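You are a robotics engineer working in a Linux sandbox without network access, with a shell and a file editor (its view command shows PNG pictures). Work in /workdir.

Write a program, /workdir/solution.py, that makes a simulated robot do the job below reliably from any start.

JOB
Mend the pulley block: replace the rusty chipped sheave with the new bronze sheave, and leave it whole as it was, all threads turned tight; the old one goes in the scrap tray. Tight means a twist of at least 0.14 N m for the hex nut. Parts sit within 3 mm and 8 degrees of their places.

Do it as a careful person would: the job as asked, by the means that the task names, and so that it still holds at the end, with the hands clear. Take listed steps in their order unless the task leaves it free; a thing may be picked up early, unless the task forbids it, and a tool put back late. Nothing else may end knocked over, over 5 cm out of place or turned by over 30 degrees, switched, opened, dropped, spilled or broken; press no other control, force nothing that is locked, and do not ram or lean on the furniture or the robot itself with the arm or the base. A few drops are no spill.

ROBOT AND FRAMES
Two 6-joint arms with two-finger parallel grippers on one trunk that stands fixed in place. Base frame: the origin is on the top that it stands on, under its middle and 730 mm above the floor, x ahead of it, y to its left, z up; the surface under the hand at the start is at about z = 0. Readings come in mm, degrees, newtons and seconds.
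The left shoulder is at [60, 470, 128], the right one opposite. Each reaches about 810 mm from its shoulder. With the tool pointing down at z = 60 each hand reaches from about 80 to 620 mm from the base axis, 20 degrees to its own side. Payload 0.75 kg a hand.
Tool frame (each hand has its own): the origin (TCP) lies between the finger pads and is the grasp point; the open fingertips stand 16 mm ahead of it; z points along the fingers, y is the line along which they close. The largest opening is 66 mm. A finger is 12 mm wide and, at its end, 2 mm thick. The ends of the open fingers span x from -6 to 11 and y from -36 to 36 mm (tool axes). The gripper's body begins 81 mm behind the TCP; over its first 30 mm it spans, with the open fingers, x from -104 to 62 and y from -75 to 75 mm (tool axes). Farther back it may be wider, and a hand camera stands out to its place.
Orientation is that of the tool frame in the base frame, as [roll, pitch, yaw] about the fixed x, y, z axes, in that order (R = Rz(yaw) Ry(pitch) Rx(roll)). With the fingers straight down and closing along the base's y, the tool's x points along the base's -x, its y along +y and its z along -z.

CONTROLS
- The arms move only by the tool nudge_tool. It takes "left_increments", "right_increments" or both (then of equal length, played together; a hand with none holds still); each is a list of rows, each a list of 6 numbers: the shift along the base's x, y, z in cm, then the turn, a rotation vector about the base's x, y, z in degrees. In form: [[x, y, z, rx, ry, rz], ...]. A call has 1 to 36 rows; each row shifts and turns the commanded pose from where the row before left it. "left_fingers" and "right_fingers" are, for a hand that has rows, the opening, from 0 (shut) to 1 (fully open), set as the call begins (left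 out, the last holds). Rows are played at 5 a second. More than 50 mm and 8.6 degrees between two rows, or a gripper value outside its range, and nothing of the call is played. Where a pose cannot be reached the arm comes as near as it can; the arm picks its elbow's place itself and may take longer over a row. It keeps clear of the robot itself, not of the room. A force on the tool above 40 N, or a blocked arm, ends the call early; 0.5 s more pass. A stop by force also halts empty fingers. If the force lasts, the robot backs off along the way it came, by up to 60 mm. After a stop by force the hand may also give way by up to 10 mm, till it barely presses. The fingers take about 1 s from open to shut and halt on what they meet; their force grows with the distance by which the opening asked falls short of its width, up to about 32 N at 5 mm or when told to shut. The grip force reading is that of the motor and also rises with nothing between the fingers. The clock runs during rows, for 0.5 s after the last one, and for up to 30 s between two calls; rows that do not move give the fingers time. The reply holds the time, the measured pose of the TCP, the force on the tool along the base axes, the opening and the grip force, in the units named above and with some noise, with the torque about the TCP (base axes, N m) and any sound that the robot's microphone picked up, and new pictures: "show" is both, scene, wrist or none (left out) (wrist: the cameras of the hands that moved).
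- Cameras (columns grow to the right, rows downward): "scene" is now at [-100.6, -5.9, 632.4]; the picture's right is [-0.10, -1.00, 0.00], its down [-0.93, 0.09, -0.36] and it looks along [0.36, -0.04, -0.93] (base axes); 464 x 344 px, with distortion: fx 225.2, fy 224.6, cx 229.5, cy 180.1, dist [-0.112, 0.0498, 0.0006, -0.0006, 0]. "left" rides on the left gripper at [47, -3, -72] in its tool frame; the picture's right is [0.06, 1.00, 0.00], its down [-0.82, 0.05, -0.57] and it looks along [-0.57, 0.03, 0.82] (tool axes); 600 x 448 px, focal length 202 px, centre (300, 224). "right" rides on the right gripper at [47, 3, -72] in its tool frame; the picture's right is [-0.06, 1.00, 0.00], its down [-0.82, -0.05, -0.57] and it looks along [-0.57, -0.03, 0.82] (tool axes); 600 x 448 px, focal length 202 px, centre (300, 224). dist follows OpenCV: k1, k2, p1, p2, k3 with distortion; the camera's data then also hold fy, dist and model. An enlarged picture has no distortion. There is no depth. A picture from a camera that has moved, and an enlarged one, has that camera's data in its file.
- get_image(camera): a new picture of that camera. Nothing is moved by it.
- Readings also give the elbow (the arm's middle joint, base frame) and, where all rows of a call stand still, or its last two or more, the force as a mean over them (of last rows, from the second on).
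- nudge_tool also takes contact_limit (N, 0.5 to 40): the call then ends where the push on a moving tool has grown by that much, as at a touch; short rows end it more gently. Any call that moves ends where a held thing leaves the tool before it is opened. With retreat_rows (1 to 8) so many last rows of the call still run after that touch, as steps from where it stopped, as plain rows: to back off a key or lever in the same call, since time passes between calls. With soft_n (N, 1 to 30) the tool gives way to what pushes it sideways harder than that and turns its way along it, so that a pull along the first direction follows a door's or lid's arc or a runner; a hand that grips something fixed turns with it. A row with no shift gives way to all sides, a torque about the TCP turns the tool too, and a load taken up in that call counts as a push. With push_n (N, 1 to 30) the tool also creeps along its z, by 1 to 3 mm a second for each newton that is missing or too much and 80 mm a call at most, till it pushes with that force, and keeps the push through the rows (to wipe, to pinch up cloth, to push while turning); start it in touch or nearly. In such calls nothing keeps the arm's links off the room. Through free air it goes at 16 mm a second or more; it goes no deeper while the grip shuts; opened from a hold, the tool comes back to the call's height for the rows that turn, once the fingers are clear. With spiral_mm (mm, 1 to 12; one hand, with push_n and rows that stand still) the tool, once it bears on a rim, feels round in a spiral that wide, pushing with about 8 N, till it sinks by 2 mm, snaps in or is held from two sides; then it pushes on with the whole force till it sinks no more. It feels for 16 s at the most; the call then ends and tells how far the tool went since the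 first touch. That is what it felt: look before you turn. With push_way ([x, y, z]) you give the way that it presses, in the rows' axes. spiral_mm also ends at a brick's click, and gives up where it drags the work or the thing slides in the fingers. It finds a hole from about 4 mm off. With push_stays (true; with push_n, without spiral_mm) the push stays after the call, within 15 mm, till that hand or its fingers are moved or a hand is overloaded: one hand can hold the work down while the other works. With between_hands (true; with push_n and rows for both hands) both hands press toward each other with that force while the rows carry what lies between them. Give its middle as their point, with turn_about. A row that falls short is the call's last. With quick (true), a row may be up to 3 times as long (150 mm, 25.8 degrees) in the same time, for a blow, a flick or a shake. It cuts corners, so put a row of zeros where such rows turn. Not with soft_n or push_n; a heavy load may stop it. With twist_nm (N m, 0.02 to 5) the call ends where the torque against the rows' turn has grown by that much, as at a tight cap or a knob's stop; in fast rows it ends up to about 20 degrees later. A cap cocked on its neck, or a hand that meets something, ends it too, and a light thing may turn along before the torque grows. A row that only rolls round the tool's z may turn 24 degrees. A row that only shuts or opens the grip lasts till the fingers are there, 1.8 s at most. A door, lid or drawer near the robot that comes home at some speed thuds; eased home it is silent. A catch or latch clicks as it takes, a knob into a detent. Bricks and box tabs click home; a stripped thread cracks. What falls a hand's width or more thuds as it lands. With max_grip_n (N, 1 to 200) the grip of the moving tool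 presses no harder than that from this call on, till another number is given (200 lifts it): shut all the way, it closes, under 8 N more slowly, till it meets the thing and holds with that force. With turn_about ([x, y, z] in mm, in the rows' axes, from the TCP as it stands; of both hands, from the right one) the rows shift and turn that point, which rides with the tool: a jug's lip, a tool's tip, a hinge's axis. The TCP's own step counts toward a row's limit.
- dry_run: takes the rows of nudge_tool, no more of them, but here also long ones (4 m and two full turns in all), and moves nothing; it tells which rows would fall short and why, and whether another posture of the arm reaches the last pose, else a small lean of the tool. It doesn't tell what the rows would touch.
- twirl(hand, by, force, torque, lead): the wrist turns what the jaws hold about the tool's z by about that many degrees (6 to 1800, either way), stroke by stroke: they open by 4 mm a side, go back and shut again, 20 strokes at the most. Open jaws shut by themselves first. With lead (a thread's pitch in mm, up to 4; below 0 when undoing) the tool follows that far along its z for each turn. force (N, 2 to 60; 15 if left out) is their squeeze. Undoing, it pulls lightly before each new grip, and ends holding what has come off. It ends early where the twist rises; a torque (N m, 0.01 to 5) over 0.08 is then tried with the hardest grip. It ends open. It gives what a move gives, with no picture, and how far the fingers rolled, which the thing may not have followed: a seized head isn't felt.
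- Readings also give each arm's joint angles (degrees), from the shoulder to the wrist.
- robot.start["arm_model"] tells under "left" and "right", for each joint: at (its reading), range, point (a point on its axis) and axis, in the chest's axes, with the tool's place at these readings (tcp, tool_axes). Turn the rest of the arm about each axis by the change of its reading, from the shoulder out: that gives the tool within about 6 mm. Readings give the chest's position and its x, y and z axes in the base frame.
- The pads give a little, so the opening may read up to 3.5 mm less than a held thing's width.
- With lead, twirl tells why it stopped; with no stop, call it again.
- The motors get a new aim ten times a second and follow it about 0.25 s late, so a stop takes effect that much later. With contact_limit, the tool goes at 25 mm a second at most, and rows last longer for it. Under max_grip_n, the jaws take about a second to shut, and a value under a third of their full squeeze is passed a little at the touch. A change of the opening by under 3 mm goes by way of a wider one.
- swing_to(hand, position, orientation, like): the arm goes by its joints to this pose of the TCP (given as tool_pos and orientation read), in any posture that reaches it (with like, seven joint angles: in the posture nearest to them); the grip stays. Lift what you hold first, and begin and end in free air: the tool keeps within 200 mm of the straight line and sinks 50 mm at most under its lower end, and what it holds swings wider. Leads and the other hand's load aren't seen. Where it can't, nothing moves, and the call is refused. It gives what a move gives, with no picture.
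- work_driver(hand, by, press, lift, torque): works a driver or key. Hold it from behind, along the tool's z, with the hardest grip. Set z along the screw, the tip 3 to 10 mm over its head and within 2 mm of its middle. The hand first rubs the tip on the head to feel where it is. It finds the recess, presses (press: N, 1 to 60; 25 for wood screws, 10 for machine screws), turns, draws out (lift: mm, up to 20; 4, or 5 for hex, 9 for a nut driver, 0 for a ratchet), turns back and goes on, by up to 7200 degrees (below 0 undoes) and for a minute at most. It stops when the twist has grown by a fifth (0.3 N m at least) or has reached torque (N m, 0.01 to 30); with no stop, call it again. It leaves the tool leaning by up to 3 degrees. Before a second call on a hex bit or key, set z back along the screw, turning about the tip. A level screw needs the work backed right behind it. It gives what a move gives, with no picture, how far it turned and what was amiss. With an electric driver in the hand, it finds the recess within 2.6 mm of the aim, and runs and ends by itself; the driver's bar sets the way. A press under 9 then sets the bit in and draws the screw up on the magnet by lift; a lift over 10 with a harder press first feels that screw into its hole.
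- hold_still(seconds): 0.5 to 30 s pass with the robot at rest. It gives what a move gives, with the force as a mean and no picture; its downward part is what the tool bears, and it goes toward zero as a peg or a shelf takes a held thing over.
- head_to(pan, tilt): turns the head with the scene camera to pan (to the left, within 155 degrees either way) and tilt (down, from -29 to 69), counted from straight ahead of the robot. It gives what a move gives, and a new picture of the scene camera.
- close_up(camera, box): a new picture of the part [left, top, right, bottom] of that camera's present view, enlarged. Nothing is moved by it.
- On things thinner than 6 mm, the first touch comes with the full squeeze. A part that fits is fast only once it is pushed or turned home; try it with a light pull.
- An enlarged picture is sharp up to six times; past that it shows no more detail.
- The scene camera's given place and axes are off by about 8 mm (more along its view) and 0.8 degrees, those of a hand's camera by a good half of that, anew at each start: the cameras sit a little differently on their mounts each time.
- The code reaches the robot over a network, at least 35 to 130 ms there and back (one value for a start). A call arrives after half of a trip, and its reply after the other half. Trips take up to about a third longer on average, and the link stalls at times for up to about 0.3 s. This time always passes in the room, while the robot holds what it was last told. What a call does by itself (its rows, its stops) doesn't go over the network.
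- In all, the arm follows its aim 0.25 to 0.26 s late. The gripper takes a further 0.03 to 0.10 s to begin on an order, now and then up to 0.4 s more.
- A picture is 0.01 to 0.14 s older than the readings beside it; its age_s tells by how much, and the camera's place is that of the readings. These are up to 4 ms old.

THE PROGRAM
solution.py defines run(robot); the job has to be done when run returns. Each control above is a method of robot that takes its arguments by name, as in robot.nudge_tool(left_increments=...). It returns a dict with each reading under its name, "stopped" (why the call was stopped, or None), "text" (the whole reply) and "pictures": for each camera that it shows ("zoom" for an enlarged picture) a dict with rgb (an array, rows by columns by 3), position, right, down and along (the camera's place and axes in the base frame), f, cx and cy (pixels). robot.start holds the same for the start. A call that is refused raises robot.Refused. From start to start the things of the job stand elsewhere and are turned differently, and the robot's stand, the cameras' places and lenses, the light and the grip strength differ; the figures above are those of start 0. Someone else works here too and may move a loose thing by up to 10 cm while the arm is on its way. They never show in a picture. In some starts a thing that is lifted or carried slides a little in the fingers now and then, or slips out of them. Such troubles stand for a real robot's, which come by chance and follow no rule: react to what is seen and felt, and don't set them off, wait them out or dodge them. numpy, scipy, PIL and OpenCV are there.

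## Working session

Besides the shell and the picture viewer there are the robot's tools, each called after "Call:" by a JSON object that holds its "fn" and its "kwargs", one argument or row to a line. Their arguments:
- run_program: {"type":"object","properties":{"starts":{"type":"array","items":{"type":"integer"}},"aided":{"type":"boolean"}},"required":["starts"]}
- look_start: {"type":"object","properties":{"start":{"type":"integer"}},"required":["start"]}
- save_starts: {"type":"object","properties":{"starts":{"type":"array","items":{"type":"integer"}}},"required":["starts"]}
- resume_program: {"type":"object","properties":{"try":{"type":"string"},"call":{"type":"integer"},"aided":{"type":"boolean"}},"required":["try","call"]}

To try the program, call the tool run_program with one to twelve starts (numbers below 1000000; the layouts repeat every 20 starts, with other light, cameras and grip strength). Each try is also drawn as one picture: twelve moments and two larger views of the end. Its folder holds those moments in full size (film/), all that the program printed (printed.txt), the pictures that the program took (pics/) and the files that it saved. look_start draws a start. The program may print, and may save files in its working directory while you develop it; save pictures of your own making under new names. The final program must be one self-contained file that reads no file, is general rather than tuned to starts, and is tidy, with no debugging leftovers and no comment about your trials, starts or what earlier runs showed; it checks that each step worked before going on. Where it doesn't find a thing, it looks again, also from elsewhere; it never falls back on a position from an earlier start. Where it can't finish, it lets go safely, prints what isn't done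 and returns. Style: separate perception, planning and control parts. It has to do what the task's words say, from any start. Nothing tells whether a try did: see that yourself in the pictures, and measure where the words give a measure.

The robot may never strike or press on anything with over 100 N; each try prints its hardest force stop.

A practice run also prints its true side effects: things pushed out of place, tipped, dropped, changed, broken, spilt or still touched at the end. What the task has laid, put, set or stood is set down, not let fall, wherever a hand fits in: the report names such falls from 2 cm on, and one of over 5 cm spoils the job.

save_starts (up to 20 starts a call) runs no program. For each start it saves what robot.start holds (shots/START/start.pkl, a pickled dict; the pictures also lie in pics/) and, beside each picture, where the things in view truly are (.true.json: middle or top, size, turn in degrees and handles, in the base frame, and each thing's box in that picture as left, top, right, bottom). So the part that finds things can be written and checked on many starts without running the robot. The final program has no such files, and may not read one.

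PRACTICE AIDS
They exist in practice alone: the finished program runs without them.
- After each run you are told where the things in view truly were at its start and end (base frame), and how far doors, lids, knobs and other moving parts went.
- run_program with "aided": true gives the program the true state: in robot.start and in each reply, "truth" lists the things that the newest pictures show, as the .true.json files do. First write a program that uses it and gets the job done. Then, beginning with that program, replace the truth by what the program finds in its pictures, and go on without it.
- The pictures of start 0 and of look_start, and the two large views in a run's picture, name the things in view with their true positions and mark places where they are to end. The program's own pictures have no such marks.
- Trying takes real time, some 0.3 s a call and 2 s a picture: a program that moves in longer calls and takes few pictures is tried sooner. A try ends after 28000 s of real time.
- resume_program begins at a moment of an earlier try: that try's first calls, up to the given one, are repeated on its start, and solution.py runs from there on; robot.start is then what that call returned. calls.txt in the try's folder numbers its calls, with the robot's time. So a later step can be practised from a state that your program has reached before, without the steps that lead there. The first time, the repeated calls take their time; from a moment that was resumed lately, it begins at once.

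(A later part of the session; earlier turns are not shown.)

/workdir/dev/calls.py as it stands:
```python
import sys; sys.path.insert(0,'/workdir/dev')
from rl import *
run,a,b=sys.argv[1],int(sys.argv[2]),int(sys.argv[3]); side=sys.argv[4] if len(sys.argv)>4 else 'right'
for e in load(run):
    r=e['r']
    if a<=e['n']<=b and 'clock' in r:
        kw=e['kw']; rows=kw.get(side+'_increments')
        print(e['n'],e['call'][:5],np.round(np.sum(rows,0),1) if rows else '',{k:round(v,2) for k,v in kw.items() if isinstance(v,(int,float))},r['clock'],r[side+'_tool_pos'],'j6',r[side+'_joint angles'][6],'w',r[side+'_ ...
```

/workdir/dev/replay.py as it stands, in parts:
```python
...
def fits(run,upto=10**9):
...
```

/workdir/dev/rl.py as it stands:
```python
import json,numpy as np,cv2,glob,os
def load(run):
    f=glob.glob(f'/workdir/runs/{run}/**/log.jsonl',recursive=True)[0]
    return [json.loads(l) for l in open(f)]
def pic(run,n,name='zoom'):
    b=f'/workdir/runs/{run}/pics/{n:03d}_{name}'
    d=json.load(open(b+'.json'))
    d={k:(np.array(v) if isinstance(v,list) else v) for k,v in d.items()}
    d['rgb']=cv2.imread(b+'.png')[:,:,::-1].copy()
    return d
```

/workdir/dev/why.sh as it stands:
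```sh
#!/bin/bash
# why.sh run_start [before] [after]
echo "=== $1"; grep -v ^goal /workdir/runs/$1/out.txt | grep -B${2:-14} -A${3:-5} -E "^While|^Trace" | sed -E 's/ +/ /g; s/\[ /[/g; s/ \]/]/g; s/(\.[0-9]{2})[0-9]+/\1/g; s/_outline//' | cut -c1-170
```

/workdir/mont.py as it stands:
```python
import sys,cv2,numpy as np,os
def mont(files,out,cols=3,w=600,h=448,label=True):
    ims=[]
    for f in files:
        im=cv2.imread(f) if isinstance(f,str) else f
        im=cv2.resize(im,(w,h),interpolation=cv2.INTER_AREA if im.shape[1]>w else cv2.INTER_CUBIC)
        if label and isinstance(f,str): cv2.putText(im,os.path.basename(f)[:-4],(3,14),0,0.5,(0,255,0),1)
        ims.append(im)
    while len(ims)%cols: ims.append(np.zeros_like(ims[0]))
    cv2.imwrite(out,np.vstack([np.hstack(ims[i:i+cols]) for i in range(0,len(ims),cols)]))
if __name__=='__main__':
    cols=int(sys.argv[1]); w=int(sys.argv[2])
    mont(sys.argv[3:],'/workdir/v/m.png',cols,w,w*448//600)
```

Call:
{"fn": "run_program", "kwargs": {
  "starts": [21,22,25,26,30,31,32,33,34,35,36,38],
  "aided": true
}}

```text
start 21: the program ran to its end; ended at 737 s after 482 calls; force stops 0; side effects: none; picture: runs/020_start21/film.png
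truly, at the start (base frame, mm): hook block middle [324.0, -54.0, 26.0], turned -117.0 degrees; new bronze sheave middle [199.0, 251.0, 10.0], turned 140.0 degrees; upper cheek middle [344.0, -12.0, 35.0], turned -117.0 degrees; hex nut middle [365.0, 29.0, 44.0], turned -117.0 degrees; hex nut middle [323.0, -53.0, 44.0], turned -117.0 degrees; rusty chipped sheave middle [344.0, -12.0, 17.0], turned -117.0 degrees; scrap top [115.0, -251.0, 4.0], turned -52.0 degrees; spanner middle [301.0, 147.0, 4.0], turned 0.0 degrees; scrap tray middle [115.0, -251.0, 13.0], turned -52.0 degrees; pulley block leaflet middle [610.0, -56.0, 133.0], turned -98.0 degrees
truly, at the end (base frame, mm): hook block middle [322.0, -53.0, 26.0], turned -120.0 degrees; new bronze sheave middle [344.0, -12.0, 17.0], turned 80.0 degrees; upper cheek middle [343.0, -12.0, 35.0], turned -120.0 degrees; hex nut middle [367.0, 28.0, 44.0], turned 163.0 degrees; hex nut middle [321.0, -51.0, 44.0], turned 162.0 degrees; rusty chipped sheave middle [114.0, -251.0, 14.0], turned -97.0 degrees; scrap top [115.0, -251.0, 4.0], turned -52.0 degrees; scrap tray middle [115.0, -251.0, 13.0], turned -52.0 degrees; spanner middle [301.0, 147.0, 4.0], turned 0.0 degrees; hank of rope middle [670.0, 380.0, 44.0], turned -78.0 degrees
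The pulley block is mended.

start 22: the program ran to its end; ended at 805 s after 515 calls; force stops 0; side effects: none; picture: runs/020_start22/film.png
truly, at the start (base frame, mm): hook block middle [328.0, -68.0, 26.0], turned -128.0 degrees; new bronze sheave middle [106.0, 302.0, 10.0], turned -116.0 degrees; upper cheek middle [355.0, -30.0, 35.0], turned -128.0 degrees; hex nut middle [383.0, 7.0, 44.0], turned -128.0 degrees; hex nut middle [326.0, -66.0, 44.0], turned -128.0 degrees; rusty chipped sheave middle [355.0, -30.0, 17.0], turned -128.0 degrees; scrap top [211.0, -272.0, 4.0], turned -104.0 degrees; spanner middle [261.0, 132.0, 4.0], turned 35.0 degrees; scrap tray middle [211.0, -272.0, 13.0], turned -104.0 degrees; pulley block leaflet middle [611.0, -107.0, 133.0], turned -108.0 degrees
truly, at the end (base frame, mm): hook block middle [327.0, -69.0, 26.0], turned -127.0 degrees; upper cheek middle [354.0, -31.0, 35.0], turned -127.0 degrees; hex nut middle [381.0, 6.0, 44.0], turned 127.0 degrees; hex nut middle [326.0, -67.0, 44.0], turned 159.0 degrees; rusty chipped sheave middle [210.0, -272.0, 14.0], turned -149.0 degrees; scrap top [211.0, -272.0, 4.0], turned -104.0 degrees; scrap tray middle [211.0, -272.0, 13.0], turned -104.0 degrees; spanner middle [261.0, 132.0, 4.0], turned 35.0 degrees; hank of rope middle [670.0, 380.0, 44.0], turned -78.0 degrees; pulley block leaflet middle [611.0, -107.0, 133.0], turned -108.0 degrees
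The pulley block is mended.

start 25: the program ran to its end; ended at 752 s after 476 calls; force stops 0; side effects: none; picture: runs/020_start25/film.png
truly, at the start (base frame, mm): hook block middle [173.0, 77.0, 26.0], turned -87.0 degrees; new bronze sheave middle [320.0, 94.0, 10.0], turned 106.0 degrees; upper cheek middle [169.0, 123.0, 35.0], turned -87.0 degrees; rusty chipped sheave middle [169.0, 123.0, 17.0], turned -87.0 degrees; scrap top [339.0, -123.0, 4.0], turned -124.0 degrees; scrap tray middle [339.0, -123.0, 13.0], turned -124.0 degrees; spanner middle [315.0, 274.0, 4.0], turned -4.0 degrees; pulley block leaflet middle [671.0, 131.0, 133.0], turned -98.0 degrees
truly, at the end (base frame, mm): hook block middle [170.0, 83.0, 26.0], turned -91.0 degrees; new bronze sheave middle [169.0, 129.0, 17.0], turned 76.0 degrees; upper cheek middle [169.0, 129.0, 34.0], turned -91.0 degrees; hex nut middle [170.0, 175.0, 44.0], turned 158.0 degrees; rusty chipped sheave middle [338.0, -121.0, 14.0], turned -114.0 degrees; scrap top [339.0, -123.0, 4.0], turned -124.0 degrees; spanner middle [315.0, 274.0, 4.0], turned -4.0 degrees; scrap tray middle [339.0, -123.0, 13.0], turned -124.0 degrees
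The pulley block is mended.

start 26: the program ran to its end; ended at 777 s after 536 calls; force stops 0; side effects: none; picture: runs/020_start26/film.png
truly, at the start (base frame, mm): hook block middle [253.0, 7.0, 26.0], turned -148.0 degrees; new bronze sheave middle [187.0, 282.0, 10.0], turned -28.0 degrees; upper cheek middle [292.0, 33.0, 35.0], turned -148.0 degrees; hex nut middle [331.0, 58.0, 44.0], turned -148.0 degrees; hex nut middle [253.0, 9.0, 44.0], turned -148.0 degrees; rusty chipped sheave middle [292.0, 33.0, 17.0], turned -148.0 degrees; scrap top [289.0, -268.0, 4.0], turned -105.0 degrees; spanner middle [257.0, 145.0, 4.0], turned 9.0 degrees; scrap tray middle [289.0, -268.0, 13.0], turned -105.0 degrees; pulley block leaflet middle [608.0, -13.0, 133.0], turned -99.0 degrees
truly, at the end (base frame, mm): hook block middle [251.0, 9.0, 26.0], turned -149.0 degrees; new bronze sheave middle [290.0, 34.0, 17.0], turned 63.0 degrees; upper cheek middle [290.0, 34.0, 34.0], turned -149.0 degrees; hex nut middle [330.0, 58.0, 44.0], turned -172.0 degrees; hex nut middle [250.0, 11.0, 44.0], turned 10.0 degrees; rusty chipped sheave middle [294.0, -276.0, 14.0], turned -150.0 degrees; scrap top [289.0, -268.0, 4.0], turned -105.0 degrees; scrap tray middle [289.0, -268.0, 13.0], turned -105.0 degrees; spanner middle [257.0, 145.0, 4.0], turned 9.0 degrees
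The pulley block is mended.

start 30: the program ran to its end; ended at 743 s after 497 calls; force stops 0; side effects: none; picture: runs/020_start30/film.png
truly, at the start (base frame, mm): hook block middle [207.0, 92.0, 26.0], turned -92.0 degrees; new bronze sheave middle [316.0, 59.0, 10.0], turned -137.0 degrees; upper cheek middle [207.0, 138.0, 35.0], turned -92.0 degrees; scrap top [156.0, -143.0, 4.0], turned -78.0 degrees; scrap tray middle [156.0, -143.0, 13.0], turned -78.0 degrees; pulley block leaflet middle [616.0, 107.0, 133.0], turned -94.0 degrees; spanner middle [356.0, 254.0, 4.0], turned -23.0 degrees
truly, at the end (base frame, mm): hook block middle [206.0, 91.0, 26.0], turned -94.0 degrees; new bronze sheave middle [208.0, 138.0, 17.0], turned -174.0 degrees; upper cheek middle [208.0, 138.0, 34.0], turned -94.0 degrees; hex nut middle [211.0, 184.0, 44.0], turned -174.0 degrees; rusty chipped sheave middle [156.0, -143.0, 14.0], turned -68.0 degrees; scrap top [156.0, -143.0, 4.0], turned -78.0 degrees; spanner middle [356.0, 254.0, 4.0], turned -23.0 degrees; scrap tray middle [156.0, -143.0, 13.0], turned -78.0 degrees; pulley block leaflet middle [616.0, 107.0, 133.0], turned -94.0 degrees; hank of rope middle [670.0, 530.0, 44.0], turned -78.0 degrees
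The pulley block is mended.

start 31: the program ran to its end; ended at 691 s after 453 calls; force stops 0; side effects: none; picture: runs/020_start31/film.png
truly, at the start (base frame, mm): hook block middle [311.0, -17.0, 26.0], turned -40.0 degrees; new bronze sheave middle [110.0, 207.0, 10.0], turned 139.0 degrees; upper cheek middle [274.0, 11.0, 35.0], turned -40.0 degrees; hex nut middle [239.0, 41.0, 44.0], turned -40.0 degrees; hex nut middle [309.0, -18.0, 44.0], turned -40.0 degrees; rusty chipped sheave middle [274.0, 11.0, 17.0], turned -40.0 degrees; scrap top [240.0, -238.0, 4.0], turned -117.0 degrees; spanner middle [330.0, 195.0, 4.0], turned 29.0 degrees; scrap tray middle [240.0, -238.0, 13.0], turned -117.0 degrees; pulley block leaflet middle [645.0, -65.0, 133.0], turned -98.0 degrees
truly, at the end (base frame, mm): hook block middle [311.0, -21.0, 26.0], turned -42.0 degrees; upper cheek middle [275.0, 9.0, 35.0], turned -42.0 degrees; hex nut middle [136.0, 107.0, 3.0], turned 160.0 degrees; hex nut middle [309.0, -22.0, 44.0], turned 117.0 degrees; rusty chipped sheave middle [239.0, -238.0, 14.0], turned -73.0 degrees; scrap top [240.0, -238.0, 4.0], turned -117.0 degrees; scrap tray middle [240.0, -238.0, 13.0], turned -117.0 degrees; spanner middle [330.0, 195.0, 4.0], turned 29.0 degrees; hank of rope middle [670.0, 430.0, 44.0], turned -78.0 degrees
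ight: the second nut is not where it was.
While trying to screw the second nut tight: the second nut is not where it was.
While trying to screw the second nut tight: the second nut is not where it was.
While trying to screw the second nut tight: the second nut is not where it was.
While trying to screw the second nut tight: the second nut is not where it was.
Not done: screw the second nut tight.

start 32: the program ran to its end; ended at 793 s after 526 calls; force stops 0; side effects: none; picture: runs/020_start32/film.png
truly, at the start (base frame, mm): hook block middle [183.0, -25.0, 26.0], turned -59.0 degrees; new bronze sheave middle [283.0, 248.0, 10.0], turned 114.0 degrees; upper cheek middle [157.0, 14.0, 35.0], turned -59.0 degrees; scrap top [228.0, -217.0, 4.0], turned -88.0 degrees; pulley block leaflet middle [535.0, -149.0, 133.0], turned -110.0 degrees; scrap tray middle [228.0, -217.0, 13.0], turned -88.0 degrees; spanner middle [235.0, 160.0, 4.0], turned -1.0 degrees
truly, at the end (base frame, mm): hook block middle [182.0, -25.0, 26.0], turned -60.0 degrees; new bronze sheave middle [156.0, 14.0, 17.0], turned 86.0 degrees; upper cheek middle [157.0, 14.0, 34.0], turned -60.0 degrees; hex nut middle [134.0, 54.0, 44.0], turned 38.0 degrees; rusty chipped sheave middle [226.0, -217.0, 14.0], turned -43.0 degrees; scrap top [228.0, -217.0, 4.0], turned -88.0 degrees; scrap tray middle [228.0, -217.0, 13.0], turned -88.0 degrees; spanner middle [235.0, 160.0, 4.0], turned -1.0 degrees; pulley block leaflet middle [535.0, -149.0, 133.0], turned -110.0 degrees; hank of rope middle [670.0, 430.0, 44.0], turned -78.0 degrees
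While trying to put the rusty sheave in the scrap tray: the right arm was stopped on its way.
While trying to screw the first nut tight: the first nut is not where it was.
The pulley block is mended.

start 33: the program ran to its end; ended at 780 s after 507 calls; force stops 0; side effects: none; picture: runs/020_start33/film.png
truly, at the start (base frame, mm): hook block middle [308.0, -81.0, 26.0], turned -42.0 degrees; new bronze sheave middle [55.0, 229.0, 10.0], turned 142.0 degrees; upper cheek middle [272.0, -52.0, 35.0], turned -42.0 degrees; hex nut middle [238.0, -21.0, 44.0], turned -42.0 degrees; hex nut middle [306.0, -82.0, 44.0], turned -42.0 degrees; rusty chipped sheave middle [272.0, -52.0, 17.0], turned -42.0 degrees; scrap top [318.0, -283.0, 4.0], turned -92.0 degrees; spanner middle [359.0, 101.0, 4.0], turned -9.0 degrees; scrap tray middle [318.0, -283.0, 13.0], turned -92.0 degrees; pulley block leaflet middle [617.0, -109.0, 133.0], turned -99.0 degrees
truly, at the end (base frame, mm): hook block middle [304.0, -80.0, 26.0], turned -45.0 degrees; new bronze sheave middle [270.0, -48.0, 17.0], turned -146.0 degrees; upper cheek middle [271.0, -48.0, 34.0], turned -44.0 degrees; hex nut middle [237.0, -16.0, 44.0], turned -127.0 degrees; hex nut middle [303.0, -81.0, 44.0], turned 116.0 degrees; rusty chipped sheave middle [316.0, -282.0, 14.0], turned -47.0 degrees; scrap top [318.0, -283.0, 4.0], turned -92.0 degrees; scrap tray middle [318.0, -283.0, 13.0], turned -92.0 degrees; spanner middle [359.0, 101.0, 4.0], turned -9.0 degrees; hank of rope middle [670.0, 380.0, 44.0], turned -78.0 degrees
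The pulley block is mended.

start 34: the program ran to its end; ended at 773 s after 531 calls; force stops 0; side effects: none; picture: runs/020_start34/film.png
truly, at the start (base frame, mm): hook block middle [178.0, -184.0, 26.0], turned -141.0 degrees; new bronze sheave middle [272.0, 158.0, 10.0], turned -124.0 degrees; upper cheek middle [213.0, -154.0, 35.0], turned -141.0 degrees; hex nut middle [249.0, -125.0, 44.0], turned -141.0 degrees; hex nut middle [177.0, -182.0, 44.0], turned -141.0 degrees; rusty chipped sheave middle [213.0, -154.0, 17.0], turned -141.0 degrees; scrap top [390.0, -168.0, 4.0], turned 155.0 degrees; scrap tray middle [390.0, -168.0, 13.0], turned 155.0 degrees; hank of rope middle [720.0, 330.0, 44.0], turned -78.0 degrees
truly, at the end (base frame, mm): hook block middle [178.0, -183.0, 26.0], turned -141.0 degrees; new bronze sheave middle [213.0, -152.0, 17.0], turned 163.0 degrees; upper cheek middle [213.0, -153.0, 34.0], turned -141.0 degrees; hex nut middle [249.0, -123.0, 44.0], turned 76.0 degrees; hex nut middle [178.0, -181.0, 44.0], turned 110.0 degrees; rusty chipped sheave middle [391.0, -167.0, 14.0], turned -159.0 degrees; scrap top [390.0, -168.0, 4.0], turned 155.0 degrees; scrap tray middle [390.0, -168.0, 13.0], turned 155.0 degrees; spanner middle [389.0, 34.0, 4.0], turned 31.0 degrees; pulley block leaflet middle [628.0, -127.0, 133.0], turned -95.0 degrees
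While trying to put the rusty sheave in the scrap tray: the right arm was stopped on its way.
While trying to put on the bronze sheave: the bronze sheave is not where it was.
The pulley block is mended.

start 35: the program ran to its end; ended at 820 s after 516 calls; force stops 0; side effects: none; picture: runs/020_start35/film.png
truly, at the start (base frame, mm): hook block middle [173.0, -12.0, 26.0], turned -59.0 degrees; new bronze sheave middle [100.0, 297.0, 10.0], turned 7.0 degrees; upper cheek middle [147.0, 27.0, 35.0], turned -59.0 degrees; hex nut middle [171.0, -13.0, 44.0], turned -59.0 degrees; scrap top [241.0, -260.0, 4.0], turned -110.0 degrees; spanner middle [197.0, 143.0, 4.0], turned 5.0 degrees; pulley block leaflet middle [478.0, -3.0, 133.0], turned -89.0 degrees; scrap tray middle [241.0, -260.0, 13.0], turned -110.0 degrees; hank of rope middle [620.0, 430.0, 44.0], turned -78.0 degrees
truly, at the end (base frame, mm): hook block middle [171.0, -14.0, 26.0], turned -64.0 degrees; upper cheek middle [149.0, 27.0, 35.0], turned -63.0 degrees; hex nut middle [128.0, 68.0, 44.0], turned -141.0 degrees; rusty chipped sheave middle [242.0, -257.0, 14.0], turned -68.0 degrees; scrap top [241.0, -260.0, 4.0], turned -110.0 degrees; scrap tray middle [241.0, -260.0, 13.0], turned -110.0 degrees; spanner middle [197.0, 143.0, 4.0], turned 5.0 degrees; hank of rope middle [620.0, 430.0, 44.0], turned -78.0 degrees; pulley block leaflet middle [478.0, -3.0, 133.0], turned -89.0 degrees
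While trying to screw the first nut tight: the first nut is not where it was.
The pulley block is mended.

start 36: the program ran to its end; ended at 746 s after 513 calls; force stops 0; side effects: none; picture: runs/020_start36/film.png
truly, at the start (base frame, mm): hook block middle [252.0, 43.0, 26.0], turned -124.0 degrees; new bronze sheave middle [287.0, 393.0, 10.0], turned -153.0 degrees; upper cheek middle [276.0, 82.0, 35.0], turned -124.0 degrees; hex nut middle [302.0, 121.0, 44.0], turned -124.0 degrees; hex nut middle [250.0, 44.0, 44.0], turned -124.0 degrees; rusty chipped sheave middle [276.0, 82.0, 17.0], turned -124.0 degrees; scrap top [275.0, -199.0, 4.0], turned -60.0 degrees; scrap tray middle [275.0, -199.0, 13.0], turned -60.0 degrees; pulley block leaflet middle [570.0, -79.0, 133.0], turned -86.0 degrees; spanner middle [278.0, 224.0, 4.0], turned -15.0 degrees; hank of rope middle [620.0, 480.0, 44.0], turned -78.0 degrees
truly, at the end (base frame, mm): hook block middle [249.0, 43.0, 26.0], turned -130.0 degrees; new bronze sheave middle [278.0, 80.0, 17.0], turned 106.0 degrees; upper cheek middle [277.0, 79.0, 34.0], turned -130.0 degrees; hex nut middle [307.0, 115.0, 44.0], turned -179.0 degrees; hex nut middle [248.0, 45.0, 44.0], turned 87.0 degrees; rusty chipped sheave middle [280.0, -213.0, 14.0], turned -175.0 degrees; scrap top [275.0, -200.0, 4.0], turned -60.0 degrees; spanner middle [278.0, 224.0, 4.0], turned -15.0 degrees; scrap tray middle [275.0, -200.0, 13.0], turned -60.0 degrees; hank of rope middle [620.0, 480.0, 44.0], turned -78.0 degrees; pulley block leaflet middle [570.0, -79.0, 133.0], turned -86.0 degrees
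While trying to put the rusty sheave in the scrap tray: the rusty sheave is not where it was.
The pulley block is mended.

start 38: the program ran to its end; ended at 807 s after 502 calls; force stops 0; side effects: none; picture: runs/020_start38/film.png
truly, at the start (base frame, mm): hook block middle [372.0, -15.0, 26.0], turned -81.0 degrees; new bronze sheave middle [91.0, 70.0, 10.0], turned -7.0 degrees; upper cheek middle [363.0, 31.0, 35.0], turned -81.0 degrees; hex nut middle [356.0, 77.0, 44.0], turned -81.0 degrees; hex nut middle [370.0, -14.0, 44.0], turned -81.0 degrees; rusty chipped sheave middle [363.0, 31.0, 17.0], turned -81.0 degrees; scrap top [185.0, -58.0, 4.0], turned -70.0 degrees; scrap tray middle [185.0, -58.0, 13.0], turned -70.0 degrees; spanner middle [238.0, 229.0, 4.0], turned -13.0 degrees; pulley block leaflet middle [613.0, 56.0, 133.0], turned -109.0 degrees
truly, at the end (base frame, mm): hook block middle [368.0, -16.0, 26.0], turned -86.0 degrees; new bronze sheave middle [363.0, 30.0, 17.0], turned -7.0 degrees; upper cheek middle [362.0, 29.0, 35.0], turned -86.0 degrees; hex nut middle [359.0, 76.0, 44.0], turned 168.0 degrees; hex nut middle [366.0, -16.0, 44.0], turned -100.0 degrees; rusty chipped sheave middle [190.0, -70.0, 14.0], turned -116.0 degrees; scrap top [185.0, -58.0, 4.0], turned -70.0 degrees; spanner middle [238.0, 229.0, 4.0], turned -13.0 degrees; scrap tray middle [185.0, -58.0, 13.0], turned -70.0 degrees
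While trying to screw the first nut tight: the fingers did not shut on the first nut.
The pulley block is mended.
```

```bash
cd /workdir; rm -rf /tmp/src20; cp -r src /tmp/src20; dev/why.sh 020_start31 9 1 | grep -v '^goal' | cut -c1-150 | head -24; for r in 32 34 35 36 38; do dev/why.sh 020_start$r 6 7 | grep -v -E '^goal|fit (closed|open|block)|move to \[300' | cut -c1-150; done
```

```text
=== 020_start31
 [393] fit closed_block n=303 share=0.89
 [394] fit loose_nut n=100 share=1.00
 [394] survey [('pulley block', (270.0, 9.0, -42)), ('second nut', (181.0, 100.0, -109))] missing []
 [395] l move to [180.8 99.8 88.] err [4.2 1.5 1.1] [-0.3 0.2 0.3] F [-0.7 1.5 -1.] w 65.9 
 [396] fit loose_nut n=100 share=1.00
 [396] look second nut at [184.4 100.1] -109.8 moved [3.6 0.2] -0.6 tool z 89.3 tilt 0.4
 [397] l move to [180.8 99.8 29.5] err [2.1 0.8 3.] [-0.2 -0.1 0.] F [-0.4 0.2 -0.3] w 31.8 
 [398] fit loose_nut n=1 share=0.01
 [399] fit loose_nut n=9 share=0.09
While trying to screw the second nut tight: the second nut is not where it was.
 [402] l move to [182.9 100.4 80.] err [-0.8 1. 0.2] [0.1 0.2 0.1] F [0.3 -2.1 -1.8] w 43.7 
--
 [406] fit loose_nut n=28 share=0.28
 [408] fit loose_nut n=99 share=0.94
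 [408] survey [('pulley block', (270.0, 9.0, -42)), ('second nut', (130.0, 110.0, -110))] missing []
 [409] l move to [129.8 109.5 88.] err [0.5 2. -0.9] [0.2 0. -0.] F [-1.8 3.7 -0.6] w 65.9 
 [410] fit loose_nut n=96 share=0.96
 [410] look second nut at [130.3 109.2] -110.9 moved [0.5 -0.3] -0.5 tool z 87.2 tilt 0.2
 [411] l move to [129.8 109.5 29.5] err [0.6 -0.9 0.8] [0.1 0.1 -0.1] F [-1.2 2. -0.6] w 31.8 
 [412] fit loose_nut n=36 share=0.36
 [413] fit loose_nut n=33 share=0.33
While trying to screw the second nut tight: the second nut is not where it was.
 [416] l move to [130.2 108.2 80.] err [0.4 -0.9 -1.7] [0.2 0.1 0.] F [-0.4 -4.9 -0.3] w 43.7 
=== 020_start32
 [196] look pulley block at [141.8 16.3] -59.4 moved [-0.8 -0.2] 0.0 tool z 51.2 tilt 0.2
 [197] r move to [140.5 18.4 25.8] err [-1.3 0. -0.6] [-0.1 0. 0.3] F [0.7 8. 0.6] w 66.0 
 [198] look pulley block at [141.2 16.3] -59.4 moved [-0.6 0.] 0.0 tool z 25.1 tilt 0.2
 [200] nudge_tool t=312.6: stopped in row 11 (right hand): the held thing left the tool
 [201] r move to [139.7 18.2 81.5] err [-0.3 2.5 -19.9] [1.3 -0.1 -0.] F [0.7 3.1 -0.9] w 0.0 STOP
While trying to put the rusty sheave in the scrap tray: the right arm was stopped on its way.
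 [204] r move to [139.9 20.5 80.] err [1.8 -0. -0.7] [0.1 -0. -0.2] F [1.3 7. 1.3] w 30.0 
STEP put the rusty sheave in the scrap tray 320.6
 [208] fit tray n=222 share=0.98
 [208] fit tray n=165 share=0.73
 [208] survey [('pulley block', (143.0, 17.0, -60)), ('scrap tray', (213.0, -218.0, 92))] missing []
--
 [296] r move to [257.4 -17.4 88.] err [-1.6 2.8 0.6] [-0.2 0.3 -0.3] F [-0.2 -0.9 0.2] w 66.0 
 [297] fit loose_nut n=90 share=0.90
 [297] look first nut at [257. -18.] 32.5 moved [-0.4 -0.6] -0.0 tool z 89.4 tilt 0.2
 [298] r move to [257.4 -17.4 29.5] err [-2.1 0.7 0.8] [0.1 -0.1 0.] F [3.4 7. 0.8] w 32.0 
 [299] fit loose_nut n=0 share=0.00
 [300] fit loose_nut n=0 share=0.00
While trying to screw the first nut tight: the first nut is not where it was.
 [303] r move to [254.6 -16.6 80.] err [0.2 -1.3 1.2] [0.1 -0.1 0.] F [1.6 4.3 -0.5] w 44.0 
STEP screw the first nut tight 456.1
 [307] fit loose_nut n=12 share=0.11
 [309] fit loose_nut n=100 share=0.95
 [309] survey [('pulley block', (143.0, 17.0, -60)), ('first nut', (290.0, -82.0, 30))] missing []
=== 020_start34
 [182] look pulley block at [221.6 -162.2] 38.1 moved [0.3 -0.5] -0.0 tool z 52.7 tilt 0.1
 [183] r move to [223.6 -160.7 25.8] err [0.9 0.1 -0.1] [0.1 -0.2 0.] F [0.5 1.7 -1.2] w 65.9 
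 [184] look pulley block at [221.7 -162.4] 38.2 moved [0.1 -0.2] 0.0 tool z 25.7 tilt 0.2
 [186] nudge_tool t=284.0: stopped in row 13 (right hand): the held thing left the tool
 [187] r move to [224.3 -160.6 82.5] err [0.4 1.8 -15.5] [0.6 -0.2 0.] F [-1.1 -0.9 -2.1] w 0.0 STOP
While trying to put the rusty sheave in the scrap tray: the right arm was stopped on its way.
 [190] r move to [225. -159.1 80.] err [0.2 -0.7 -0.9] [-0.1 0.2 0.5] F [2. 3.9 0.3] w 30.0 
STEP put the rusty sheave in the scrap tray 291.2
 [194] fit tray n=226 share=1.00
 [194] fit tray n=113 share=0.50
 [194] survey [('pulley block', (221.0, -162.0, 38)), ('scrap tray', (401.0, -178.0, -25))] missing []
--
 [233] fit sheave n=126 share=1.00
 [233] look bronze sheave at [274.3 164.8] -1.1 moved [-0.9 1.6] -0.0 tool z 94.3 tilt 0.2
 [233] calibrated left on bronze sheave [0.01 -1.46 0.35 -2.3 1.73 1.45] [11.98 -17.58 -5.04]
 [234] l move to [282.5 149.9 88.] err [0.4 -0.7 -0.7] [-0.1 0. -0.2] F [-0.5 0.1 -2.2] w 65.9 
 [235] fit sheave n=5 share=0.04
 [236] fit sheave n=18 share=0.15
While trying to put on the bronze sheave: the bronze sheave is not where it was.
STEP put on the bronze sheave 345.3
 [240] fit sheave n=26 share=0.21
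 [241] fit sheave n=121 share=0.96
 [241] survey [('pulley block', (221.0, -162.0, 38)), ('bronze sheave', (346.0, 209.0, -2))] missing []
 [242] l move to [345.6 209.3 88.] err [1.4 2.3 2.8] [-0. -0.3 0.2] F [-3.8 3. -1.5] w 65.9 
=== 020_start35
 [289] r move to [127.6 -102.8 88.] err [2.2 -2.2 -2.1] [0.1 0.1 -0.1] F [-1.2 -5.4 -2.6] w 65.9 
 [290] fit loose_nut n=98 share=0.98
 [290] look first nut at [129.1 -99.9] 37.5 moved [1.5 2.9] 0.3 tool z 85.9 tilt 0.1
 [291] r move to [127.6 -102.8 29.5] err [1.1 2. 0.5] [-0.1 -0.1 -0.1] F [1.1 3.4 -0.6] w 31.8 
 [292] fit loose_nut n=0 share=0.00
 [293] fit loose_nut n=1 share=0.01
While trying to screw the first nut tight: the first nut is not where it was.
 [296] r move to [128.2 -100.8 80.] err [0.2 -0.3 -0.3] [0. -0.1 -0.] F [0.6 0.9 -0.2] w 44.0 
STEP screw the first nut tight 478.4
 [300] fit loose_nut n=6 share=0.06
 [302] fit loose_nut n=99 share=0.99
 [302] survey [('pulley block', (144.0, 34.0, -60)), ('first nut', (61.0, -141.0, 30))] missing []
=== 020_start36
 [205] r move to [328. -15.2 88.] err [0.9 0.7 -0.5] [0.1 -0. 0.] F [0.2 0.1 -2.1] w 66.1 
 [206] fit sheave n=110 share=0.87
 [206] look rusty sheave at [327.9 -14.5] 57.2 moved [-0.2 0.7] -0.0 tool z 87.5 tilt 0.3
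 [207] r move to [328.1 -12.7 43.] err [0.3 -1.1 -0.6] [-0.2 0.1 0.1] F [-2.8 -6. -1.3] w 66.1 
 [208] fit sheave n=0 share=0.00
 [209] fit sheave n=15 share=0.12
While trying to put the rusty sheave in the scrap tray: the rusty sheave is not where it was.
 [212] r move to [328.4 -13.8 80.] err [-0.3 0. -1.3] [0. 0.1 -0.] F [2.5 5.3 -0.2] w 66.1 
STEP put the rusty sheave in the scrap tray 322.6
 [216] fit sheave n=21 share=0.17
 [217] fit sheave n=119 share=0.94
 [218] fit tray n=213 share=0.94
=== 020_start38
lift -0.39 0.10
 [343] nut turn -27.9
recentre [-0.69 -1.62 -1.4] [1.29 0.02 0.6]
 [345] r trim err [-1. -0.4 -0.5] [-1.9 0.4 0.] dq [0.03 0.01 0.3 -0.01 0.6 0.01] sag [-0. -0.2 0.5 0. -0.5 0.1]
 [346] r trim err [0.5 0.6 -1.3] [-1.5 0. 0.] dq [-0.03 -0.03 0.18 -0.1 -0.69 -0.01] sag [-0. -0.2 0.4 0. -0.3 0.1]
 [347] r trim err [-0.3 0.2 0.4] [-1.7 0.3 0.] dq [0.01 -0.02 -0.28 0.07 0.58 0.] sag [-0. -0.2 0.4 -0. -0.4 0.1]
While trying to screw the first nut tight: the fingers did not shut on the first nut.
 [352] r move to [354.3 -26.3 80.] err [-0.4 -0.4 2.6] [0.3 -0.1 -0.1] F [-7.9 -11.6 -3.8] w 44.1 
STEP screw the first nut tight 575.6
 [355] survey [('pulley block', (346.0, 20.0, -83))] missing []
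 [356] r move to [351. -25.2 88.] err [2.4 -2.3 1.7] [-0.1 -0.3 -0.4] F [-6.8 -10.9 -3.5] w 66.0 
```

```bash
cd /workdir && python3 mont.py 3 500 runs/020_start31/fit_412_*.jpg runs/020_start31/fit_413_*.jpg runs/020_start38/fit_343_*.jpg; grep -v -E '^goal| fit ' runs/020_start38/out.txt | grep -B22 -A22 "did not shut" | cut -c1-160 | grep -v 'move to'; python3 dev/calls.py 020_start38 334 350 right | cut -c1-200; grep -h "stud off" runs/020*/out.txt | sed 's/.*off //' | python3 -c "
import sys,numpy as np
L=[l.strip() for l in sys.stdin]; a=np.array([np.hypot(*map(float,l.strip('[]').split())) for l in L if l!='None']); print(len(L),L.count('None'),np.percentile(a,[50,80,90,95,99,100]))"; grep -h "^entered" runs/020*/out.txt | awk '{print ($2>1)}' | sort | uniq -c
```

```text
lift 2.165019849601732 2.2119258270973177
   [323] nut turn -28.3
recentre [-0.84 -1.82 -1.23] [0.89 0.25 0.74]
   [325] r trim err [-0.2 -0.5 -1.4] [-1.6 -0.1  0.2] dq [ 0.01 -0.01  0.59 -0.23  0.1  -0.12] sag [-0.   0.  -0.   0.1 -0.   0. ]
   [326] r trim err [0.4 2.4 2.3] [-0.8 -0.1  0.2] dq [-0.01 -0.01 -0.71  0.35  0.07 -0.08] sag [ 0.   0.   0.2 -0.  -0.1  0.2]
   [327] r trim err [0.1 0.8 2.9] [-1.3 -0.1 -0.2] dq [ 0.02 -0.06 -0.   -0.23  0.44  0.38] sag [-0.   0.1  0.5 -0.  -0.3  0.1]
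   [328] r trim err [ 0.   0.4 -1.6] [-1.7  0.1  0.2] dq [ 0.01  0.48 -0.02 -0.08 -0.03 -0.29] sag [-0.  -0.   0.5  0.  -0.3  0.1]
   [329] r trim err [-0.7 -0.3 -1.7] [-2.   0.3 -0. ] dq [ 0.02  0.09 -0.13  0.01  0.4   0.21] sag [-0.  -0.2  0.5  0.  -0.5  0.1]
   [330] r trim err [ 0.5  1.5 -0.7] [-1.5 -0.  -0. ] dq [ 0.01  0.02 -0.26 -0.   -0.29  0.  ] sag [-0.  -0.2  0.5  0.  -0.3  0.1]
stroke True 1.2 57.9 156.8 0.032 12.0
   [335] look pulley block at [350.1  16.8] -85.7 moved [-0.5 -0.2] -0.7 tool z 58.7 tilt 1.6
lift 1.202155745368405 0.678317439167401
   [336] nut turn -19.6
recentre [-0.48 -0.43  0.87] [ 1.56 -0.13  0.21]
stroke True -0.39 59.4 165.8 0.073 12.0
   [342] look pulley block at [349.9  17.1] -85.6 moved [-0.1  0.3] 0.1 tool z 61.0 tilt 1.3
lift -0.39215677372787305 0.10148994335300188
   [343] nut turn -27.9
recentre [-0.69 -1.62 -1.4 ] [1.29 0.02 0.6 ]
   [345] r trim err [-1.  -0.4 -0.5] [-1.9  0.4  0. ] dq [ 0.03  0.01  0.3  -0.01  0.6   0.01] sag [-0.  -0.2  0.5  0.  -0.5  0.1]
   [346] r trim err [ 0.5  0.6 -1.3] [-1.5  0.   0. ] dq [-0.03 -0.03  0.18 -0.1  -0.69 -0.01] sag [-0.  -0.2  0.4  0.  -0.3  0.1]
   [347] r trim err [-0.3  0.2  0.4] [-1.7  0.3  0. ] dq [ 0.01 -0.02 -0.28  0.07  0.58  0.  ] sag [-0.  -0.2  0.4 -0.  -0.4  0.1]
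While trying to screw the first nut tight: the fingers did not shut on the first nut.
STEP screw the first nut tight 575.6
   [355] survey [('pulley block', (346.0, 20.0, -83))] missing []
   [357] look pulley block at [349.8  17.3] -85.4 moved [ 3.9 -3.2] -1.9 tool z 89.6 tilt 0.3
   [359] look pulley block at [345.8  20.3] -85.2 moved [-0.1 -0.1] 0.1 tool z 70.7 tilt 0.2
lift 0.10148994335300188 0.023057941459157405
   [360] nut turn -27.5
   [362] look pulley block at [345.7  21.1] -85.3 moved [-0.2  0.7] -0.0 tool z 58.9 tilt 0.2
   [364] nudge_tool t=591.8: stopped in row 16 (right hand): the torque grew by the amount asked
stroke False -0.2 59.0 -69.4 -0.009 12.0
   [367] look pulley block at [346.   21.1] -85.5 moved [0.3 0.1] -0.3 tool z 59.2 tilt 0.3
lift -0.20449850400020914 -0.26384693835463224
   [368] nut turn 26.8
recentre [ 0.17 -0.08  0.36] [-0.32 -0.01 -0.26]
   [371] nudge_tool t=600.7: stopped in row 4 (right hand): the torque grew by the amount asked
stroke False -0.04 58.1 -57.6 0.031 12.3
   [374] look pulley block at [346.3  20.6] -86.1 moved [ 0.3 -0.6] -0.6 tool z 57.9 tilt 0.3
lift -0.04077405041395547 -0.17620236481754148
334 nudge [  0.    0.    0.   -0.5 -13.  299.7] {} 534.5 [365.5, -14.6, 60.1] j6 -141.9 w 22.2 0.0 F [-5.5, -10.4, -3.1] M [0.15, -0.16, 0.03]
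337 nudge [0. 0. 0. 0. 0. 0.] {'right_fingers': 0.0} 536.2 [365.8, -14.5, 61.4] j6 -142.5 w 12.0 24.0 F [-4.1, -5.5, -1.0] M [0.12, -0.12, -0.01]
338 nudge [   0.     0.     0.     0.3    7.  -160.8] {'twist_nm': 0.07} 547.6 [365.2, -14.7, 61.1] j6 18.0 w 12.0 23.7 F [-1.8, -3.3, -0.4] M [-0.01, -0.01, 0.08]
339 nudge [   0.     0.     0.     0.3    6.4 -147.4] {'twist_nm': 0.07} 554.9 [365.5, -14.1, 60.8] j6 165.8 w 12.0 23.6 F [2.3, 3.7, -0.1] M [-0.17, 0.12, 0.07]
340 nudge [0. 0. 0. 0. 0. 0.] {'right_fingers': 0.33} 556.0 [365.5, -14.1, 60.9] j6 166.2 w 22.2 0.1 F [-0.9, -1.9, -0.8] M [0.06, -0.01, 0.05]
341 nudge [  0.    0.    0.   -0.5 -13.  299.7] {} 559.3 [365.8, -13.2, 62.7] j6 -133.2 w 22.2 0.0 F [-0.6, 0.0, 0.3] M [0.03, 0.02, 0.01]
344 nudge [0. 0. 0. 0. 0. 0.] {'right_fingers': 0.48} 560.9 [366.2, -12.9, 62.3] j6 -134.0 w 32.1 0.0 F [4.7, 7.9, 1.2] M [-0.15, 0.07, -0.01]
345 nudge [-0.1 -0.1  0.1 -0.1  0.2 -0.1] {} 562.8 [364.1, -15.5, 60.7] j6 -134.0 w 32.1 0.0 F [-6.4, -8.4, -3.3] M [0.15, -0.12, 0.0]
346 nudge [ 0.1  0.  -0.   0.1 -0.2  0. ] {} 564.6 [365.6, -14.5, 60.0] j6 -134.0 w 32.1 0.1 F [-1.1, -1.0, -1.1] M [0.13, -0.16, -0.02]
347 nudge [-0.  -0.   0.1 -0.1  0.  -0. ] {} 566.5 [364.9, -14.9, 61.6] j6 -134.0 w 32.1 0.0 F [-6.8, -9.1, -2.9] M [0.15, -0.12, 0.0]
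348 nudge [0. 0. 0. 0. 0. 0.] {'right_fingers': 0.0} 567.8 [365.4, -14.1, 65.3] j6 -134.0 w 7.2 23.6 F [-6.8, -8.0, 1.3] M [0.19, -0.12, 0.02]
349 nudge [0. 0. 0. 0. 0. 0.] {'right_fingers': 0.48} 568.8 [365.6, -13.8, 65.2] j6 -134.0 w 32.1 0.1 F [1.4, 2.0, 0.9] M [-0.14, 0.08, 0.05]
350 nudge [ 0.   0.1  0.4  0.2 -0.1  0.1] {} 569.6 [365.8, -14.1, 66.6] j6 -134.0 w 32.1 0.0 F [-7.7, -10.9, -3.0] M [0.14, -0.09, -0.03]
60 2 [0.32199929 0.53489937 0.75100302 0.85100805 1.04297237 1.16726175]
      1 0
     47 1
```

View /workdir/v/m.png

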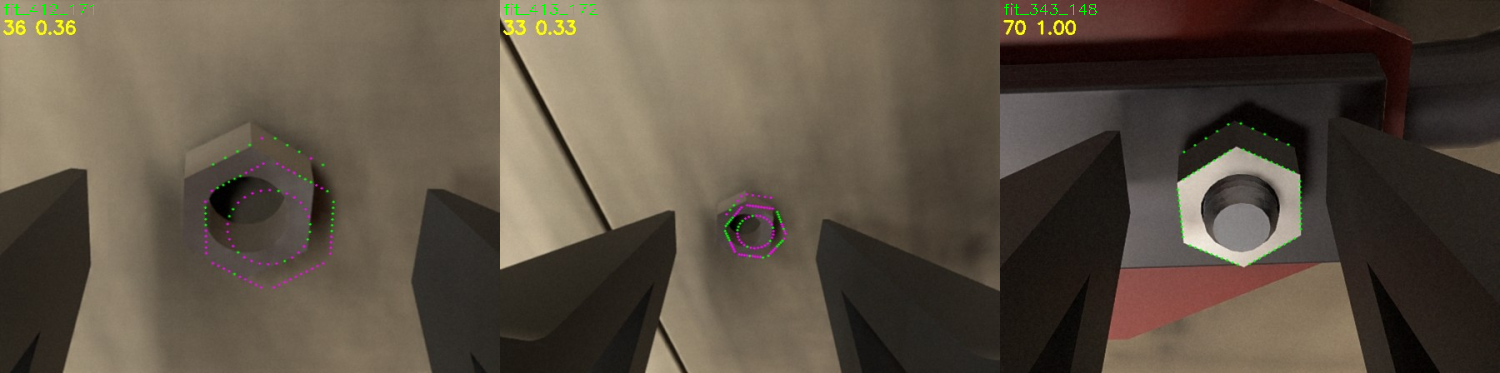

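```bash
cd /workdir && cat dev/replay.py dev/lib.py /tmp/rp.py
```

```text
"""replays a run's own solution.py on its logged replies and collects every Fit"""
import sys,os,glob,pickle,io,contextlib,tempfile; sys.path.insert(0,'/workdir/dev')
from rl import *
class End(BaseException): pass
class Fake:
    class Refused(Exception): pass
    def __init__(s,run,upto=10**9):
        s.run=run; s.L=[e for e in load(run) if e['call']!='note']; s.i=0; s.upto=upto
        s.nums=sorted({int(os.path.basename(f).split('_')[0]) for f in glob.glob(f'/workdir/runs/{run}/pics/*.png')})
        s.start=s.reply(s.L[0]); s._n=0
    def reply(s,e):
        r=dict(e['r'])
        if e['pics']:
            if e['pic']>=len(s.nums): raise End
            r['pictures']={p:pic(s.run,s.nums[e['pic']],p) for p in e['pics']}
        return r
    def note(s,**k): pass
    def __getattr__(s,name):
        def call(**kw):
            s.i+=1
            if s.i>=len(s.L) or s.L[s.i]['call']!=name or s.i>s.upto: raise End
            s._n=s.L[s.i]['n']
            if 'refused' in s.L[s.i]['r']: raise s.Refused(s.L[s.i]['r']['refused'])
            return s.reply(s.L[s.i])
        return call
def fits(run,upto=10**9):
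    src=open(f'/workdir/runs/{run}/solution.py').read().split('\nclass Logged')[0]
    G={}; exec(src,G); out=[]; F=Fake(run,upto); init=G['Fit'].__init__
    def hook(self,view,shape,*a,**k):
        init(self,view,shape,*a,**k)
        out.append(dict(run=run,n=F._n,shape=getattr(shape,'__name__','?'),rel=self.relative,share=self.share,matches=self.matches,hidden=view.hidden.copy(),camera=view.camera,
            pic=dict(rgb=view.rgb.astype(np.uint8),f=view.focal[0],cx=view.centre[0]+.5,cy=view.centre[1]+.5,position=view.camera[:3,3],right=view.camera[:3,0],down=view.camera[:3,1],along=view.camera[:3,2])))
    G['Fit'].__init__=hook
    with contextlib.redirect_stdout(io.StringIO()):
        try: G['run'](F)
        except (End,Exception) as e: pass
    return out
def view_of(f,G):
    v=G['View'](f['pic']); v.hidden=f['hidden']; return v
if __name__=='__main__':
    out=[]
    for run in sys.argv[2:]:
        o=fits(run); print(run,len(o)); out+=o
    pickle.dump(out,open(sys.argv[1],'wb'))
import sys,glob,pickle; sys.path.insert(0,'/workdir/dev'); sys.path.insert(0,'/workdir')
exec(''.join(open(f).read() for f in sorted(glob.glob('/workdir/src/*.py'))))
from mont import mont
from rl import load,pic
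def draw(view,fit,txt=''):
    im=view.rgb[:,:,::-1].astype(np.uint8).copy()
    px=fit.outline.in_view(view,fit.relative)[0]; sh=view.shows(px)
    for q,m,s in zip(px,fit.met,sh):
        if abs(q).max()<5000: cv2.circle(im,(int(q[0]*16),int(q[1]*16)),18,(0,255,0) if m else (255,0,255) if s else (255,128,0),-1,cv2.LINE_AA,4)
    cv2.putText(im,f"{fit.matches} {fit.share:.2f} {txt}",(3,30),0,0.7,(0,255,255),2); return im
def view_of(f):
    v=View(f['pic']); v.hidden=f['hidden']; return v
np.set_printoptions(precision=2,suppress=True,linewidth=200)
import sys; sys.path.insert(0,'/workdir/dev')
from replay import *
for s in sys.argv[1:]:
    o=[f for f in fits(f'014_start{s}') if f['shape'] in('tray_outline','nearest_stud_outline','loose_nut_outline') or (f['shape']=='open_block_outline' and .45<f['share']<.8)]
    pickle.dump(o,open(f'/tmp/f14_{s}.pkl','wb')); print(s,len(o),flush=True)
```

```bash
cd /workdir && cat > /tmp/rp2.py <<'EOF'
import sys; sys.path.insert(0,'/workdir/dev')
from replay import *
for s in sys.argv[1:]:
    best={}
    for f in fits(s):
        if f['shape'] in('loose_nut_outline','nut_outline','sheave_outline','stud_outline') and (f['n'] not in best or f['share']>best[f['n']]['share']): best[f['n']]=f
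    o=list(best.values())
    pickle.dump(o,open(f'/tmp/n_{s}.pkl','wb')); print(s,len(o),sorted((round(f['share'],2),f['shape'][:5],f['n']) for f in o)[:9],flush=True)
EOF
export OMP_NUM_THREADS=1; (python3 /tmp/rp2.py 020_start{21,22,25,26,30,31} & python3 /tmp/rp2.py 020_start{32,33,34,35,36,38}; wait) 2>&1 | sed 's/np.float64//g'; df -h /tmp | tail -1
```

```text
020_start21 59 [((0.77), 'nut_o', 473), ((0.83), 'stud_', 390), ((0.84), 'loose', 276), ((0.86), 'loose', 265), ((0.86), 'sheav', 223), ((0.87), 'nut_o', 131), ((0.88), 'loose', 271), ((0.88), 'sheav', 207), ((0.9), 'loose', 269)]
020_start32 64 [((0.0), 'loose', 299), ((0.0), 'loose', 300), ((0.11), 'loose', 307), ((0.75), 'loose', 315), ((0.8), 'loose', 424), ((0.81), 'loose', 426), ((0.84), 'loose', 431), ((0.84), 'nut_o', 366), ((0.85), 'loose', 313)]
020_start22 62 [((0.71), 'loose', 312), ((0.79), 'loose', 300), ((0.8), 'nut_o', 498), ((0.83), 'nut_o', 509), ((0.83), 'sheav', 220), ((0.84), 'sheav', 230), ((0.86), 'nut_o', 120), ((0.87), 'sheav', 243), ((0.87), 'sheav', 254)]
020_start33 70 [((0.7), 'sheav', 207), ((0.75), 'sheav', 234), ((0.78), 'sheav', 201), ((0.78), 'sheav', 203), ((0.79), 'sheav', 199), ((0.83), 'nut_o', 483), ((0.84), 'nut_o', 456), ((0.84), 'nut_o', 463), ((0.86), 'nut_o', 65)]
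020_start25 67 [((0.68), 'loose', 281), ((0.76), 'loose', 388), ((0.78), 'sheav', 199), ((0.79), 'loose', 283), ((0.79), 'sheav', 187), ((0.79), 'sheav', 201), ((0.8), 'nut_o', 445), ((0.82), 'loose', 386), ((0.82), 'sheav', 197)]
020_start34 73 [((0.04), 'sheav', 235), ((0.15), 'sheav', 236), ((0.21), 'sheav', 240), ((0.82), 'loose', 142), ((0.83), 'nut_o', 403), ((0.83), 'sheav', 252), ((0.85), 'sheav', 263), ((0.87), 'sheav', 243), ((0.88), 'stud_', 335)]
020_start26 60 [((0.79), 'loose', 310), ((0.8), 'nut_o', 526), ((0.81), 'loose', 312), ((0.84), 'loose', 438), ((0.86), 'sheav', 253), ((0.87), 'loose', 305), ((0.89), 'sheav', 227), ((0.9), 'nut_o', 518), ((0.9), 'sheav', 224)]
020_start35 64 [((0.0), 'loose', 292), ((0.01), 'loose', 293), ((0.06), 'loose', 300), ((0.45), 'stud_', 265), ((0.5), 'stud_', 267), ((0.78), 'stud_', 318), ((0.87), 'loose', 412), ((0.87), 'loose', 418), ((0.88), 'loose', 416)]
020_start30 69 [((0.74), 'nut_o', 394), ((0.77), 'loose', 299), ((0.77), 'loose', 411), ((0.78), 'loose', 301), ((0.8), 'loose', 417), ((0.84), 'loose', 409), ((0.87), 'sheav', 251), ((0.88), 'loose', 306), ((0.88), 'sheav', 234)]
020_start36 76 [((0.0), 'sheav', 208), ((0.12), 'sheav', 209), ((0.17), 'sheav', 216), ((0.79), 'loose', 415), ((0.83), 'loose', 316), ((0.83), 'loose', 423), ((0.83), 'sheav', 196), ((0.87), 'loose', 417), ((0.87), 'sheav', 206)]
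020_start31 64 [((0.01), 'loose', 398), ((0.09), 'loose', 399), ((0.28), 'loose', 406), ((0.32), 'loose', 437), ((0.33), 'loose', 413), ((0.33), 'loose', 449), ((0.36), 'loose', 412), ((0.42), 'loose', 425), ((0.58), 'loose', 424)]
020_start38 57 [((0.76), 'loose', 266), ((0.76), 'loose', 404), ((0.83), 'loose', 273), ((0.85), 'sheav', 215), ((0.86), 'loose', 271), ((0.86), 'nut_o', 54), ((0.86), 'nut_o', 60), ((0.86), 'nut_o', 74), ((0.87), 'sheav', 226)]
/dev/vda        252G  6.3G   75G   8% /
```

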